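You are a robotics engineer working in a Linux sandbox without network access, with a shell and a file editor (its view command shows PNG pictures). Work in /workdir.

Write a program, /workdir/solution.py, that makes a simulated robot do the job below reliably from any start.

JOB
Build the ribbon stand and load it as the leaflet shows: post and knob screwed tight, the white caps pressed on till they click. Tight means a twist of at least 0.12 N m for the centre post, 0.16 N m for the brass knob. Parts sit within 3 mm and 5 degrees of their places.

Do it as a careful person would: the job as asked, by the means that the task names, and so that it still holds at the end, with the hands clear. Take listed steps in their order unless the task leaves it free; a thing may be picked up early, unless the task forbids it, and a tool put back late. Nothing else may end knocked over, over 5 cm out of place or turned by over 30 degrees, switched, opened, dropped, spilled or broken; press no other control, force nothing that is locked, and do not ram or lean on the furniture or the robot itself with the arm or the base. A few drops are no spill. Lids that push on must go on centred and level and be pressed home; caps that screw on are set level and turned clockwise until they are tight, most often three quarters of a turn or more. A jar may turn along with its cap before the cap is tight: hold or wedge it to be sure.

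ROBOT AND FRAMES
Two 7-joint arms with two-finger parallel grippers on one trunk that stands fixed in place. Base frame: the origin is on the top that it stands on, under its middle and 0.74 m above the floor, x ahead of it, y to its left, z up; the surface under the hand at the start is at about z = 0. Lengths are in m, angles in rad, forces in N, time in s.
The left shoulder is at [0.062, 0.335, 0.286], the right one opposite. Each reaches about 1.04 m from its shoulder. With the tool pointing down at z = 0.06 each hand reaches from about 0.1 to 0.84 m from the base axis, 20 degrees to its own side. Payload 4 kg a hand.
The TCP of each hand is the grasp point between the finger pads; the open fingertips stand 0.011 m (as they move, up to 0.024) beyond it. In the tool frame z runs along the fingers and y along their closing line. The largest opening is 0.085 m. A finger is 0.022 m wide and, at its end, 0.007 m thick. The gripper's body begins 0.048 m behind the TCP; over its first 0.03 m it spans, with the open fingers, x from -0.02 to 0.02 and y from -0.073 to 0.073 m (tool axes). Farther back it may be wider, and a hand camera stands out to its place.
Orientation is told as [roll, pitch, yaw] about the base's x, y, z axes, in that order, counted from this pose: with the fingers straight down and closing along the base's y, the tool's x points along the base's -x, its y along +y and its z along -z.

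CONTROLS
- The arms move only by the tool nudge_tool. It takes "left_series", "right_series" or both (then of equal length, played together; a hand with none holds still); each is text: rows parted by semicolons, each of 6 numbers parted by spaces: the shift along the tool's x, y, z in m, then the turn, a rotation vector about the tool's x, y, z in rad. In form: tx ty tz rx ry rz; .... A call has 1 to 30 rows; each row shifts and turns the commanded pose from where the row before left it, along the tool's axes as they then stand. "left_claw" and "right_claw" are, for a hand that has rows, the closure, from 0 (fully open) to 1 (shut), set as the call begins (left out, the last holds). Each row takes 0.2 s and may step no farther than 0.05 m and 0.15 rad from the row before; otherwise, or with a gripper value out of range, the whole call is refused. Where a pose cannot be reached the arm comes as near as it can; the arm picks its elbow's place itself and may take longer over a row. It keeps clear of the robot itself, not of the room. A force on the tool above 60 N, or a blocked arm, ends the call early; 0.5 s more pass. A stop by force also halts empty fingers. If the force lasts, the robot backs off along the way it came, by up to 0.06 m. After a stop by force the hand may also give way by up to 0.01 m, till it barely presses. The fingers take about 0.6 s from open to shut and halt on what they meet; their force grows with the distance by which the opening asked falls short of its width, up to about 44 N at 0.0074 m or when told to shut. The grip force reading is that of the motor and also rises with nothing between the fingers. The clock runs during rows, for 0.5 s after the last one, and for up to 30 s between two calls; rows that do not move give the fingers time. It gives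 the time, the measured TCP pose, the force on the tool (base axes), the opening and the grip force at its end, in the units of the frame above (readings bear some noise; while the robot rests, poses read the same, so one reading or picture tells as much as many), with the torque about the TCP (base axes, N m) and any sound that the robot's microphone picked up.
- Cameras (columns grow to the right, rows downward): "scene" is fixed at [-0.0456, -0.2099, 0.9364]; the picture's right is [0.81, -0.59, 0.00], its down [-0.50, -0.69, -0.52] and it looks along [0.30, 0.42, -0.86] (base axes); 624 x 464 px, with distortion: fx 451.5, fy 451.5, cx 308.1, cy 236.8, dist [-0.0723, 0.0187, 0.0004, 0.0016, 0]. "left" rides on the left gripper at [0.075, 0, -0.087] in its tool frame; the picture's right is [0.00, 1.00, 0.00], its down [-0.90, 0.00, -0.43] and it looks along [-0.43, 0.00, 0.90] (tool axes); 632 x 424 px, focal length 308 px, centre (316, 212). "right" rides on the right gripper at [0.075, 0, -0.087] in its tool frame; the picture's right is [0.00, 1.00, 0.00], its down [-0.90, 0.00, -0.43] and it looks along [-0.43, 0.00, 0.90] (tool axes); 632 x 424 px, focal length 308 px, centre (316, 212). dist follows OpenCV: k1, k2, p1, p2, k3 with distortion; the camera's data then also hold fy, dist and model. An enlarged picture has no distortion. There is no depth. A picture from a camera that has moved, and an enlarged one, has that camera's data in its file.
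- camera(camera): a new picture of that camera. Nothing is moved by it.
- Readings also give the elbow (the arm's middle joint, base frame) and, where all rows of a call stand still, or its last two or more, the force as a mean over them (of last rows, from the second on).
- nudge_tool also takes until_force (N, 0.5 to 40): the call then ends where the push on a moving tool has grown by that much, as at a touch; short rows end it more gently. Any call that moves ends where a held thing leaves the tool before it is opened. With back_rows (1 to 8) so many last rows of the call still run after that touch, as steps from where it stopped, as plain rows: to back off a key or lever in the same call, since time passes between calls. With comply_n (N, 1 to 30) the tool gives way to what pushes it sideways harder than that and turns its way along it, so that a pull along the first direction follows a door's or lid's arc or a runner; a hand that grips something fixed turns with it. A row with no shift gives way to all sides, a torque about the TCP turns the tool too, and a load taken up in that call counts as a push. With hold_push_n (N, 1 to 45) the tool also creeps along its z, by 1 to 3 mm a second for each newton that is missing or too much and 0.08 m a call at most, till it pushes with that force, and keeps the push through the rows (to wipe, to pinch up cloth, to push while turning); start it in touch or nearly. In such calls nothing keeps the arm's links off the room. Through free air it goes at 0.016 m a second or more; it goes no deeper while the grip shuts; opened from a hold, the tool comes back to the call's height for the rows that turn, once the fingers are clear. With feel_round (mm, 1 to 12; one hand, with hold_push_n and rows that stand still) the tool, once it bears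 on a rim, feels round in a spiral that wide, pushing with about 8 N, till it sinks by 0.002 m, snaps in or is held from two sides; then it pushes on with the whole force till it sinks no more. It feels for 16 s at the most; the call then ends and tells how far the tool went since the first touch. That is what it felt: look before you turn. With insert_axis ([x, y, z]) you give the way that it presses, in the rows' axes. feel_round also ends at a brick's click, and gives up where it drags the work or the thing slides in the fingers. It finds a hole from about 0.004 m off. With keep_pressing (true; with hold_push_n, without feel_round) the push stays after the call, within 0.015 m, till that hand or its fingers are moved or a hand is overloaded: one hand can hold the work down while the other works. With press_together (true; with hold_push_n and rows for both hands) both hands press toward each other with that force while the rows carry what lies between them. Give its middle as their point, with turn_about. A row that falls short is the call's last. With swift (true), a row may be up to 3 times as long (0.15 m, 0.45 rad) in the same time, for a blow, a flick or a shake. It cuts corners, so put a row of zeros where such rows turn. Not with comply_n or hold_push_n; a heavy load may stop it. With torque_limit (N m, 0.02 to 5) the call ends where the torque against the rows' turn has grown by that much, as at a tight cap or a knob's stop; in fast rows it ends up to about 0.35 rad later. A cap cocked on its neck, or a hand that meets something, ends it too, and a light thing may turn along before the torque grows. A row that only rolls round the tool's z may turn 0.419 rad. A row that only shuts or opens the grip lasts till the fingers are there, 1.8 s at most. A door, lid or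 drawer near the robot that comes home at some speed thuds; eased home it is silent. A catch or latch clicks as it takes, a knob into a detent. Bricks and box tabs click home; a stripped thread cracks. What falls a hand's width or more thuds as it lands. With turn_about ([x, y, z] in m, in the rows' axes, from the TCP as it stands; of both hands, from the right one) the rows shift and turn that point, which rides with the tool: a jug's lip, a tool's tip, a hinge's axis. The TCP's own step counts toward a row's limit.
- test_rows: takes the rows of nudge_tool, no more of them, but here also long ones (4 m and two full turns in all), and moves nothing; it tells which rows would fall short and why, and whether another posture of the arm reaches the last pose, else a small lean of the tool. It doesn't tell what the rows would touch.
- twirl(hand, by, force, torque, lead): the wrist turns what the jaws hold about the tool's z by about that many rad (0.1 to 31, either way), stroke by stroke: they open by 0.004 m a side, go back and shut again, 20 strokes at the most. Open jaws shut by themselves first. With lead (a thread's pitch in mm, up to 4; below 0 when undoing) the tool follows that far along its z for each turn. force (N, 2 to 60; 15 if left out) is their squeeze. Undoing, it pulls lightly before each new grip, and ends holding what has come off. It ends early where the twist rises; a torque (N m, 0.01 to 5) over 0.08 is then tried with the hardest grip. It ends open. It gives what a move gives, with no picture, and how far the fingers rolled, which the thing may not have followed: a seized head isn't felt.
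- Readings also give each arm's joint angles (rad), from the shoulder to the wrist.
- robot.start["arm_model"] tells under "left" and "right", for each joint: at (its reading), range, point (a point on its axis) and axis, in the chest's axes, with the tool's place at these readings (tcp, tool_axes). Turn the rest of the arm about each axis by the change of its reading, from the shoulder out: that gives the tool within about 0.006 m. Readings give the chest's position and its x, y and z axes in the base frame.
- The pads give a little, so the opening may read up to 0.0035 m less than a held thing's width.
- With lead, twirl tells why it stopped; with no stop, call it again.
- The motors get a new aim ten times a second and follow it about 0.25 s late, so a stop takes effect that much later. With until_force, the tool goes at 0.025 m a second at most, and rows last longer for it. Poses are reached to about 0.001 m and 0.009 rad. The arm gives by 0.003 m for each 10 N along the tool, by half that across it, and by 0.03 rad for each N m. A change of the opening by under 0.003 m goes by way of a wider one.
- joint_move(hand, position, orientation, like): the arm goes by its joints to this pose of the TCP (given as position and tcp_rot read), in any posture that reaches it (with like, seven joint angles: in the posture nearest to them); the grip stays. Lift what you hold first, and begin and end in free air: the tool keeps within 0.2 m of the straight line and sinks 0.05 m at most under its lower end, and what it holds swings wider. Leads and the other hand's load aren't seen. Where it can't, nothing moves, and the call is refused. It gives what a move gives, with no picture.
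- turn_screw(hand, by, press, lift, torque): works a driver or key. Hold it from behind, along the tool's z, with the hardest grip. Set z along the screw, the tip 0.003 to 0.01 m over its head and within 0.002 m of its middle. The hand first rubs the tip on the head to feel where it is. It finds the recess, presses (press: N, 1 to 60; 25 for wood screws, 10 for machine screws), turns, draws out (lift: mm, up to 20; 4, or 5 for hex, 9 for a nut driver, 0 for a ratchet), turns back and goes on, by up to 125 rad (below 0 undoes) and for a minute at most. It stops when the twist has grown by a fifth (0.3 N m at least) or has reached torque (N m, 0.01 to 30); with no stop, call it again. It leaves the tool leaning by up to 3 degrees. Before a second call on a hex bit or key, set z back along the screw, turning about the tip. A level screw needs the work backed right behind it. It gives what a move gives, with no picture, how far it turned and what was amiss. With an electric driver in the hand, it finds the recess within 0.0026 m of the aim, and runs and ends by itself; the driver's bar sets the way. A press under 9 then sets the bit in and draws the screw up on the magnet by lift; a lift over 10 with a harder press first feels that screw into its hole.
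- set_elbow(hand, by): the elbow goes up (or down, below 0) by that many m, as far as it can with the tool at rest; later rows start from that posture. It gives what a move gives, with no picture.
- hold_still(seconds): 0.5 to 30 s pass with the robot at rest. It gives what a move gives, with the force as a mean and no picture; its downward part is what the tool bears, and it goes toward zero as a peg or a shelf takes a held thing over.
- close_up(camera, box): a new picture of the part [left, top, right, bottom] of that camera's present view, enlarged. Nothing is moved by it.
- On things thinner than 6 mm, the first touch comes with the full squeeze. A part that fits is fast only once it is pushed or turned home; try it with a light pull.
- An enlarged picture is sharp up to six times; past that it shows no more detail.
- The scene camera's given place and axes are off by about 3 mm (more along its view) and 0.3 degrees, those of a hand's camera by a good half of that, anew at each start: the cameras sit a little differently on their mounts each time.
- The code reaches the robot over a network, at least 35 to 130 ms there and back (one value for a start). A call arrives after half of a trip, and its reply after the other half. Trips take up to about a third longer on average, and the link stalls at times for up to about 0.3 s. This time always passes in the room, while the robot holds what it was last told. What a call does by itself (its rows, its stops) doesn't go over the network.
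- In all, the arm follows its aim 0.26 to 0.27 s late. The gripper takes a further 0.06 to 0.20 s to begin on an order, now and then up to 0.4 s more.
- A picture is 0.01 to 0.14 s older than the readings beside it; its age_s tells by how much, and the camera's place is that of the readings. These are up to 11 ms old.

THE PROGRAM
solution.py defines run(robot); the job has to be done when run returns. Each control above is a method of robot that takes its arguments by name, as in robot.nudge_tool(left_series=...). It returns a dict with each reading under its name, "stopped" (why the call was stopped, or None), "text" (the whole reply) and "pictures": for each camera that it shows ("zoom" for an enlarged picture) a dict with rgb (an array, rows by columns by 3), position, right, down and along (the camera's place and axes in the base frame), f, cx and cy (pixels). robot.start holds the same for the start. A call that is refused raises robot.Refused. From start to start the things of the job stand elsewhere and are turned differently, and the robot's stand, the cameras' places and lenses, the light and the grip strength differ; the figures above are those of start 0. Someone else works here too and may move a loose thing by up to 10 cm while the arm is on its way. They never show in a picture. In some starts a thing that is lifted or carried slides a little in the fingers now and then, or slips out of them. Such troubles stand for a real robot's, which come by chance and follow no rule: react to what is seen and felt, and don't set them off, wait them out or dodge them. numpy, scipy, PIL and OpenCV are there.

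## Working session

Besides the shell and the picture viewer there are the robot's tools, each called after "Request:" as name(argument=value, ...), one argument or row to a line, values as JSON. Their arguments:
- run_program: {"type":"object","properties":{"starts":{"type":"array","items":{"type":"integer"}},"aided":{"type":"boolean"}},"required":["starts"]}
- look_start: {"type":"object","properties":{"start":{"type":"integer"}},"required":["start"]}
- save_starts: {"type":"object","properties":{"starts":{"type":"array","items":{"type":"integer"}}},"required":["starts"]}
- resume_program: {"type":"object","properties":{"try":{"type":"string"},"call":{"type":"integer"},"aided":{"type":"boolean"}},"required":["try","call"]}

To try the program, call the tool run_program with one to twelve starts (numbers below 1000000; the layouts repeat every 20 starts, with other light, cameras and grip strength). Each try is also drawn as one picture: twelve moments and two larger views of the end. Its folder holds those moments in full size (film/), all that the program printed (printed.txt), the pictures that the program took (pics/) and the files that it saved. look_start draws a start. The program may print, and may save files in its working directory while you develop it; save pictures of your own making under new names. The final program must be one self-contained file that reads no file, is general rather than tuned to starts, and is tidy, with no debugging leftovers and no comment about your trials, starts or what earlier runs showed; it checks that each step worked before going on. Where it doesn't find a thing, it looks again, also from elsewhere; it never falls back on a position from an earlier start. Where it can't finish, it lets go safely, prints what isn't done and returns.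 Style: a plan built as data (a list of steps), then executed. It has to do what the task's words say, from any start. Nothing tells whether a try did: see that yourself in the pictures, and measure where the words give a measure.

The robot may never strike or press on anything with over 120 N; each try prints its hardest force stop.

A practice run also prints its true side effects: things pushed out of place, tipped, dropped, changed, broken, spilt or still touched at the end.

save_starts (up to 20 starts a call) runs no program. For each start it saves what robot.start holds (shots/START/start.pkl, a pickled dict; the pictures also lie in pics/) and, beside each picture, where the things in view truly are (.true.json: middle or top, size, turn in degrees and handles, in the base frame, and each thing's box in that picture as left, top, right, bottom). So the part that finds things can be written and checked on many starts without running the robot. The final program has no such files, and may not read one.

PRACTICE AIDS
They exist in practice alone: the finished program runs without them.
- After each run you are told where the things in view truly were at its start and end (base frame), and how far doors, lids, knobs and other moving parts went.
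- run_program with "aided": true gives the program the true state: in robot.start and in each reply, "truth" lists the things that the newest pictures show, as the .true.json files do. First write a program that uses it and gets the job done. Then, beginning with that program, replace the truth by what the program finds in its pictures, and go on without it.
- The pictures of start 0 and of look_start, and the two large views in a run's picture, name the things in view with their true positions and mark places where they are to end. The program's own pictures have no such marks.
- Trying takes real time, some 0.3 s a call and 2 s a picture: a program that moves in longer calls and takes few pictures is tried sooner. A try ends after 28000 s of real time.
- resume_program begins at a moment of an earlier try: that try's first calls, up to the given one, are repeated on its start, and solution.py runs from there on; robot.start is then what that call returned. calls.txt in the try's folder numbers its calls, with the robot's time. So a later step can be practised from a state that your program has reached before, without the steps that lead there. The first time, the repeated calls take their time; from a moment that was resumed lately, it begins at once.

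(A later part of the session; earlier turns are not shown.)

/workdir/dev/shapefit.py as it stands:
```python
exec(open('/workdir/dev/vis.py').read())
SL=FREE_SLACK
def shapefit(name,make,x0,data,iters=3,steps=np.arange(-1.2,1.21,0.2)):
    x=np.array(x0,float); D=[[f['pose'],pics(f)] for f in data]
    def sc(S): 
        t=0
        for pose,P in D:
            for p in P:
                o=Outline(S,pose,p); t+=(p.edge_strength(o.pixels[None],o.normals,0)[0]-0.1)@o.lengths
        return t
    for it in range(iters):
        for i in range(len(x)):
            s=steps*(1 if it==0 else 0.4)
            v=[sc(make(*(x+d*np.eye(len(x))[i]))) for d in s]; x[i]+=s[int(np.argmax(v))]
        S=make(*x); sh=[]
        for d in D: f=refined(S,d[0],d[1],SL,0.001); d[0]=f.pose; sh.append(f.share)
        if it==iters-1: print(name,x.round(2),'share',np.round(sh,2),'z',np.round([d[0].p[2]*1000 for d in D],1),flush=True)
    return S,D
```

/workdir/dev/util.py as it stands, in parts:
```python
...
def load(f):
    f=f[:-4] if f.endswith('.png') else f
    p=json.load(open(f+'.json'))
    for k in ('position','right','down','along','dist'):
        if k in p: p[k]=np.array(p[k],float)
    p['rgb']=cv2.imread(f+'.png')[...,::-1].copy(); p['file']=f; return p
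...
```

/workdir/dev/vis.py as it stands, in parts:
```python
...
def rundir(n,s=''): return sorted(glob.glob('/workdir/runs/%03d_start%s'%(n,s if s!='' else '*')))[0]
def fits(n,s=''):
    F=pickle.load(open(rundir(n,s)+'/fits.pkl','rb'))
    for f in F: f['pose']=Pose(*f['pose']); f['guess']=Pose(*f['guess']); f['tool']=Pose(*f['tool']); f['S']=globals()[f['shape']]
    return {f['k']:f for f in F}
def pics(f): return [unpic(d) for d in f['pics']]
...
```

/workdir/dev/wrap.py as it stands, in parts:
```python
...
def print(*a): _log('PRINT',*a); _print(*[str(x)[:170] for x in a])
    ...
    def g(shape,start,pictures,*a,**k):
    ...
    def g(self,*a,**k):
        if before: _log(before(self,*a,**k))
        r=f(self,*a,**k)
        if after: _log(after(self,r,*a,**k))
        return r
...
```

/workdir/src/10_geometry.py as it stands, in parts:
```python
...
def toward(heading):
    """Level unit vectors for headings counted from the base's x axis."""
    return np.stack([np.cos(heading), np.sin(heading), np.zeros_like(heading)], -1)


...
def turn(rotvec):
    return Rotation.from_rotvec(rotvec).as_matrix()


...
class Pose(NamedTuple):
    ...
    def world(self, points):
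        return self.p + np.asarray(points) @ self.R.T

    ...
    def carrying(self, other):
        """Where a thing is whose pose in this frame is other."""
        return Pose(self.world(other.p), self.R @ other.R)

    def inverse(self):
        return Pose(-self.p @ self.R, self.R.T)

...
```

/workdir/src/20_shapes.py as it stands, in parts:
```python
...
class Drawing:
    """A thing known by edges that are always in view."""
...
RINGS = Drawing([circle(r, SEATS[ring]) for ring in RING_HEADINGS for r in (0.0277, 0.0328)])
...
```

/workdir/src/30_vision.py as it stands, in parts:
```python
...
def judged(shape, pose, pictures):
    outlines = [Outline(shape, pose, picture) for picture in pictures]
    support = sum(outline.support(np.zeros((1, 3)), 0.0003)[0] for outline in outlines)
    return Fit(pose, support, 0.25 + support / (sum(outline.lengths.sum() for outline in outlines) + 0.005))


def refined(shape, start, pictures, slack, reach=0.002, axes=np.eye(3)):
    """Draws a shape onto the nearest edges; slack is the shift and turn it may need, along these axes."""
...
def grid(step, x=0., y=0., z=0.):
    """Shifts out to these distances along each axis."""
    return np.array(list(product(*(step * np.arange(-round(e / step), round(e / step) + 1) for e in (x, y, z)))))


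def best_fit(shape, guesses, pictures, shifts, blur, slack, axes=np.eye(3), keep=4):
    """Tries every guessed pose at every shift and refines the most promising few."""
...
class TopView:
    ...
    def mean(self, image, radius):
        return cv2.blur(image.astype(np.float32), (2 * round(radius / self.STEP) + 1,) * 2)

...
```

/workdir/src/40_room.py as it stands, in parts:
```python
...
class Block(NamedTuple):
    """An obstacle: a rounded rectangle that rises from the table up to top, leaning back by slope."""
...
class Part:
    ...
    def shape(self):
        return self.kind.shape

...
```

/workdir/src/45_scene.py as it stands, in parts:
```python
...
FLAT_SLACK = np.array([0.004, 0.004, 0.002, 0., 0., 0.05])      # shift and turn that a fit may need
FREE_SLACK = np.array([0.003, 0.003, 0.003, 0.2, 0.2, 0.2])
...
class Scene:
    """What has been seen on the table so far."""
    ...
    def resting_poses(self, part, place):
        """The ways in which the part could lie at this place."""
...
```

```bash
cd /workdir && cat >> dev/vis.py <<'E'
def scene_of(n,s='',i=0):
    S=pickle.load(open(rundir(n,s)+'/states.pkl','rb')); st=S[sorted(S)[i]]
    sc=Scene([np.array([0.062,0.335,0.286]),np.array([0.062,-0.335,0.286])]); sc.base,sc.mat=Pose(*st['base']),Pose(*st['mat']); sc.fixed=[Block(*b) for b in st['fixed']]
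    for p,(pose,m) in zip(sc.parts,st['parts']): p.pose,p.mounted=(None if pose is None else Pose(*pose)),m
    return sc
E
cat > tmp/a.py <<'E'
exec(open('/workdir/dev/vis.py').read())
for s in (5,13):
    F=fits(19,s); sc=scene_of(19,s)
    A=[f for f in F.values() if 'inspect' in f['who']][::2][:29]
    for f in A:
        part=[p for p in sc.parts if p.shape is f['S']][0]; P=pics(f); g=f['guess']; conf='confirm' in f['who']
        G=[g]+([] if conf or part.shape.height>0.05 else sc.resting_poses(part,g.p)); sp=0.005 if conf else 0.0125
        t=time.time()
        r=best_fit(part.shape,G,P,grid(0.0025,sp,sp,0.005),0.0012,FREE_SLACK,keep=6); r=refined(part.shape,r.pose,P,FREE_SLACK,0.001)
        print(f['shape'],(r.pose.p*1000).round(1),(r.pose.R[:2,2]*1000).round(),'%.2f'%r.share,'%.1fs'%(time.time()-t),end='\n' if conf else '  |  ')
    print()
E
python tmp/a.py
```

```text
POST [420.1 114.3  64.8] [-2.  2.] 0.54 0.1s  |  POST [314.5 -50.7  85.2] [-0.  0.] 0.53 0.1s
PEG [420.  169.5  76.2] [-6.  1.] 0.39 0.1s  |  PEG [286.9 -99.2  76.3] [-5. -0.] 0.41 0.1s
PEG [419.4 220.3  76.1] [0. 1.] 0.44 0.1s  |  PEG [286.9  -2.   76.1] [-3. -1.] 0.44 0.1s
PEG [418.6 270.8  75.9] [-2. -2.] 0.42 0.1s  |  PEG [370.4 -50.5  75.8] [-1. -4.] 0.42 0.1s
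BOBBIN [ 526.4 -316.7   12.5] [-1.  1.] 0.66 0.6s  |  BOBBIN [285.4 -99.5  45.6] [ 3. -3.] 0.51 0.1s
TAPE [ 248.6 -449.6   16.6] [  -3. -178.] 0.74 0.4s  |  TAPE [284.7  -3.4  45.7] [ 2. -1.] 0.58 0.1s
SPOOL [ 444.6 -506.6   12.2] [1. 1.] 0.63 1.0s  |  SPOOL [369.  -51.4  45.5] [2. 0.] 0.64 0.1s
BOBBIN [ 314.8 -318.5   19.7] [ 2. -2.] 0.66 0.6s  |  BOBBIN [287.9 -97.4  71.2] [ 1. -2.] 0.54 0.1s
TAPE [ 421.7 -205.5   19.4] [-3. -2.] 0.74 0.5s  |  TAPE [287.2  -3.9  71.5] [ 3. -7.] 0.60 0.1s
SPOOL [ 532.8 -456.4   12.8] [0. 1.] 0.65 1.0s  |  SPOOL [367.8 -51.5  71.6] [7. 2.] 0.62 0.1s
BOBBIN [ 205.5 -362.4   19.7] [-6.  4.] 0.58 0.5s  |  BOBBIN [287.2 -98.   97.7] [-1. -2.] 0.55 0.1s
TAPE [ 382.7 -349.5   19.8] [-0. -4.] 0.74 0.5s  |  TAPE [287.   -4.5  97.5] [-6. -3.] 0.67 0.1s
SPOOL [ 121.9 -122.    12. ] [2. 3.] 0.63 1.0s  |  SPOOL [369.5 -52.3  97.3] [8. 4.] 0.62 0.1s
PLATE [274.9 229.6  26.8] [1. 6.] 0.59 2.1s  |  PLATE [314.5 -50.8 120.2] [ 3. -5.] 0.50 0.1s
KNOB [184.2 150.8  11.8] [-5. -3.] 0.54 0.5s  |  
POST [420.6 114.7  64.5] [-2.  3.] 0.57 0.1s  |  POST [315.5 -50.4  85.5] [-2.  1.] 0.53 0.1s
PEG [420.8 170.   75.8] [-5.  4.] 0.42 0.1s  |  PEG [287.6 -98.9  76.4] [-4.  2.] 0.43 0.1s
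PEG [420.8 219.9  76. ] [-5.  2.] 0.41 0.1s  |  PEG [287.5  -1.8  75.9] [-2.  1.] 0.42 0.1s
PEG [420.8 270.1  76.3] [-7. -2.] 0.43 0.1s  |  PEG [371.7 -50.   75.9] [-5. -3.] 0.37 0.1s
BOBBIN [ 272.8 -475.1   12.6] [-1.  1.] 0.59 0.5s  |  BOBBIN [288.7 -99.8  45.4] [-0. -1.] 0.49 0.1s
TAPE [ 546.9 -283.9   12.3] [ 0. -0.] 0.65 0.5s  |  TAPE [ 546.9 -283.7   12.8] [-2. -2.] 0.67 0.4s  |  TAPE [ 546.7 -284.    12.4] [ 6. -0.] 0.68 0.3s  |  TAPE [ 546.8 -284.2   12.6] [4. 4.] 0.67 0.3s  |  TAPE [288.3  -4.7  45.2] [ 1. -4.] 0.59 0.1s
SPOOL [ 472.8 -490.4   12.5] [1. 3.] 0.59 0.5s  |  SPOOL [371.3 -51.   45.1] [ 1. -0.] 0.61 0.1s
BOBBIN [ 182.5 -291.2   17.5] [-224.    4.] 0.37 0.3s  |  BOBBIN [ 184.6 -288.2   24.9] [991.   1.] 0.20 0.4s  |  BOBBIN [ 134.  -242.3   12.2] [-3.  1.] 0.63 0.4s  |  BOBBIN [286.9 -97.6  71.5] [-0. -0.] 0.56 0.1s
TAPE [ 388.1 -308.5   19.6] [-0.  2.] 0.71 0.3s  |  TAPE [288.8  -4.2  71.6] [ 2. -3.] 0.60 0.1s
SPOOL [ 181.5 -367.4   17.2] [-187.    1.] 0.64 0.5s  |  SPOOL [369.8 -50.8  71.6] [1. 2.] 0.55 0.1s
BOBBIN [ 434.  -375.5   19.7] [-3.  1.] 0.58 0.4s  |  BOBBIN [288.1 -99.4  97.6] [-1.  3.] 0.55 0.1s
TAPE [ 428.2 -219.4   19.2] [-4. -1.] 0.68 0.3s  |  TAPE [286.8  -0.9  97.2] [-5.  3.] 0.66 0.1s
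```

```bash
cd /workdir && cat > tmp/a.py <<'E'
exec(open('/workdir/dev/shapefit.py').read())
A=[f for s in (2,5,13) for f in fits(19,s).values() if 'calibrate' in f['who']][::2]
D=[]
for f in A:
    P=pics(f); D.append((refined(RINGS,f['guess'],P,FLAT_SLACK*[1,1,0,0,0,1]).pose,P[0]))
for r in np.arange(0.085,0.0905,0.0005):
    S=Drawing([r*toward(np.linspace(0,2*np.pi,150))]); print(round(r,4),np.round(np.mean([judged(S,a,[p]).share for a,p in D]),2),end='; ')
print()
sep=[]
for s in range(20):
    d=pickle.load(open('shots/%d/start.pkl'%s,'rb')); sep.append(round(d['left_position'][1]-d['right_position'][1],2))
print(sep)
for s in (2,5):
    F=fits(19,s); last=None
    for f in F.values():
        if 'check_grip' in f['who'] and f['step']!=last:
            last=f['step']; P=pics(f); g=f['guess']; T=f['tool']; S=f['S']; t=time.time()
            a=refined(S,g,P,np.array([0.001,0.0003,0.0004,0.01,0.02,0.02]),0.001,T.R)
            piv=T.world([0,0,0.015])
            G=[Pose(piv+R@(g.p-piv),R@g.R) for R in turn(np.outer(np.arange(-6,7)*0.04,T.R[:,1]))]
            b=best_fit(S,G,P,grid(0.001,0.008,0,0.012)@T.R.T,0.0006,np.array([0.002,0.0003,0.002,0.02,0.05,0.05]),T.R)
            def st(p): h=T.inverse().carrying(p); return '%s %s'%((h.p*1000).round(1),(h.R[:2,2]*1000).round())
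            print(f['shape'],st(g),'|',st(a.pose),'%.2f'%a.share,'|',st(b.pose),'%.2f'%b.share,'%.1fs'%(time.time()-t))
E
python tmp/a.py
```

```text
0.085 0.07; 0.0855 0.06; 0.086 0.07; 0.0865 0.08; 0.087 0.1; 0.0875 0.15; 0.088 0.22; 0.0885 0.33; 0.089 0.47; 0.0895 0.55; 0.09 0.49; 
[0.47, 0.38, 0.31, 0.41, 0.35, 0.45, 0.57, 0.4, 0.49, 0.46, 0.38, 0.45, 0.58, 0.32, 0.52, 0.35, 0.54, 0.55, 0.58, 0.5]
POST [ 0.5 -0.1 19.4] [-0. -0.] | [ 0.3 -0.4 19.6] [-5.  1.] 0.49 | [-1.7 -0.5 22.2] [-28.   2.] 0.54 0.2s
PEG [ 0.5 -0.1 33.9] [-1.  0.] | [ 0.4 -0.4 34. ] [-2. -1.] 0.43 | [-1.  -0.4 45.5] [-247.    3.] 0.39 0.2s
PEG [ 0.6  0.2 35. ] [0. 0.] | [ 0.8  0.2 35.1] [3. 5.] 0.38 | [-5.9 -0.1 47. ] [-129.   -7.] 0.44 0.2s
PEG [-0.2 -0.2 34.2] [ 2. -0.] | [-0.2 -0.4 34.4] [5. 0.] 0.47 | [-3.7 -0.5 42.3] [-110.   -2.] 0.46 0.2s
BOBBIN [ 3.6 -0.2 20.6] [-601.    1.] | [ 3.3 -0.  20.4] [-599.    4.] 0.52 | [ 3.6 -0.  19.9] [-603.    8.] 0.53 0.2s
TAPE [ 2.9 -0.  19.4] [-553.    0.] | [ 3.9  0.  19.2] [-565.    0.] 0.41 | [ 3.9  0.1 21.2] [-609.    2.] 0.77 0.2s
SPOOL [ 3.8 -0.  18.5] [-558.   -0.] | [ 4.5  0.  18.9] [-542.   -3.] 0.41 | [ 4.5  0.1 20.3] [-492.    1.] 0.65 0.3s
BOBBIN [ 3.  -0.4 21.3] [-493.    1.] | [ 3.9 -0.1 21.3] [-484.    1.] 0.53 | [ 3.9 -0.1 21.3] [-481.    0.] 0.54 0.2s
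TAPE [-1.1  0.1 20.3] [125.  -0.] | [-0.9  0.1 20.3] [119.  -1.] 0.29 | [-0.1  0.1 22.8] [-1. -1.] 0.73 0.2s
SPOOL [ 3.8 -0.2 19. ] [-522.   -0.] | [ 4.1 -0.  19.3] [-531.   -3.] 0.36 | [ 3.8  0.  19.4] [-595.    1.] 0.61 0.3s
BOBBIN [ 3.2  0.  20.9] [-508.    0.] | [ 3.   0.  20.8] [-511.    1.] 0.49 | [ 3.   0.  20.9] [-514.    1.] 0.49 0.2s
TAPE [-0.7 -0.1 21.6] [ 0. -2.] | [-0.7  0.  22.1] [ 7. -3.] 0.35 | [-1.2  0.2 23.5] [86. -7.] 0.74 0.2s
SPOOL [ 0.2 -0.2 19.2] [-133.   -0.] | [ 0.9  0.1 20.2] [-194.    2.] 0.63 | [ 0.6  0.2 20.7] [-197.    0.] 0.66 0.3s
POST [-0.3 -0.  19.2] [-1.  0.] | [-0.5  0.3 19.4] [-3. -5.] 0.43 | [-2.7  0.2 22.3] [-29.  -5.] 0.48 0.2s
PEG [-0.  -0.  33.7] [4. 1.] | [-0.2  0.3 33.7] [ 7. -2.] 0.43 | [-4.5  0.3 38.8] [-31.  -3.] 0.44 0.2s
PEG [ 0.3  0.2 34.3] [-1.  0.] | [-0.5  0.3 34.2] [ 2. -1.] 0.39 | [-4.4  0.3 45.2] [-165.    6.] 0.37 0.2s
PEG [-0.2  0.2 33. ] [ 2. -0.] | [-1.4  0.3 32.9] [-4. -0.] 0.47 | [-4.9  0.3 36.7] [-31.   0.] 0.46 0.2s
BOBBIN [-3.8 -0.2 19.1] [611.   0.] | [-3.3  0.2 19. ] [606.  11.] 0.76 | [-2.9  0.1 19.1] [579.  27.] 0.74 0.1s
TAPE [ 4.1 -0.1 20.1] [-598.    0.] | [ 4.8 -0.2 20.2] [-596.   13.] 0.36 | [ 4.5 -0.3 22.4] [-626.   57.] 0.73 0.1s
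SPOOL [ 3.  -0.3 18.7] [-530.    1.] | [ 3.7 -0.2 19.2] [-582.    4.] 0.47 | [ 3.5 -0.1 20.2] [-598.    2.] 0.59 0.2s
BOBBIN [ 0.8 -0.3 21.1] [-183.    0.] | [ 0.8  0.2 21. ] [-192.   -2.] 0.54 | [ 0.9  0.2 20.9] [-198.   -2.] 0.54 0.1s
TAPE [-0.1 -0.1 20.3] [ 0. -2.] | [ 0.4 -0.1 21. ] [39. -3.] 0.59 | [-0.8 -0.1 22.4] [66. -5.] 0.73 0.1s
SPOOL [ 1.6 -0.2 21.4] [-294.   -0.] | [ 1.7  0.1 21.6] [-268.   -2.] 0.32 | [ 1.1  0.2 23.2] [-198.   -3.] 0.63 0.2s
BOBBIN [ 1.7 -0.1 20.6] [-328.    0.] | [ 1.5 -0.  20.5] [-333.    1.] 0.43 | [ 1.4 -0.  20.9] [-296.    1.] 0.44 0.1s
TAPE [-0.4  0.  21.3] [-1.  0.] | [-0.4 -0.  21.2] [-10.  -3.] 0.27 | [ 1.3 -0.3 22.2] [-125.    1.] 0.70 0.1s
SPOOL [ 0.5  0.2 19.6] [-107.    0.] | [ 0.3 -0.1 20.2] [-173.    4.] 0.49 | [ 0.1 -0.1 20.6] [-196.    3.] 0.64 0.2s
PLATE [26.6  0.2 21.3] [ 1. -0.] | [26.8 -0.3 22.9] [-4.  0.] 0.51 | [26.7 -0.3 23.3] [-3. -3.] 0.54 0.2s
KNOB [-0.5  0.1 20.6] [16. -2.] | [-0.3  0.2 20.7] [ 8. -1.] 0.45 | [-7.6  0.1 28.1] [-191.    1.] 0.46 0.1s
```

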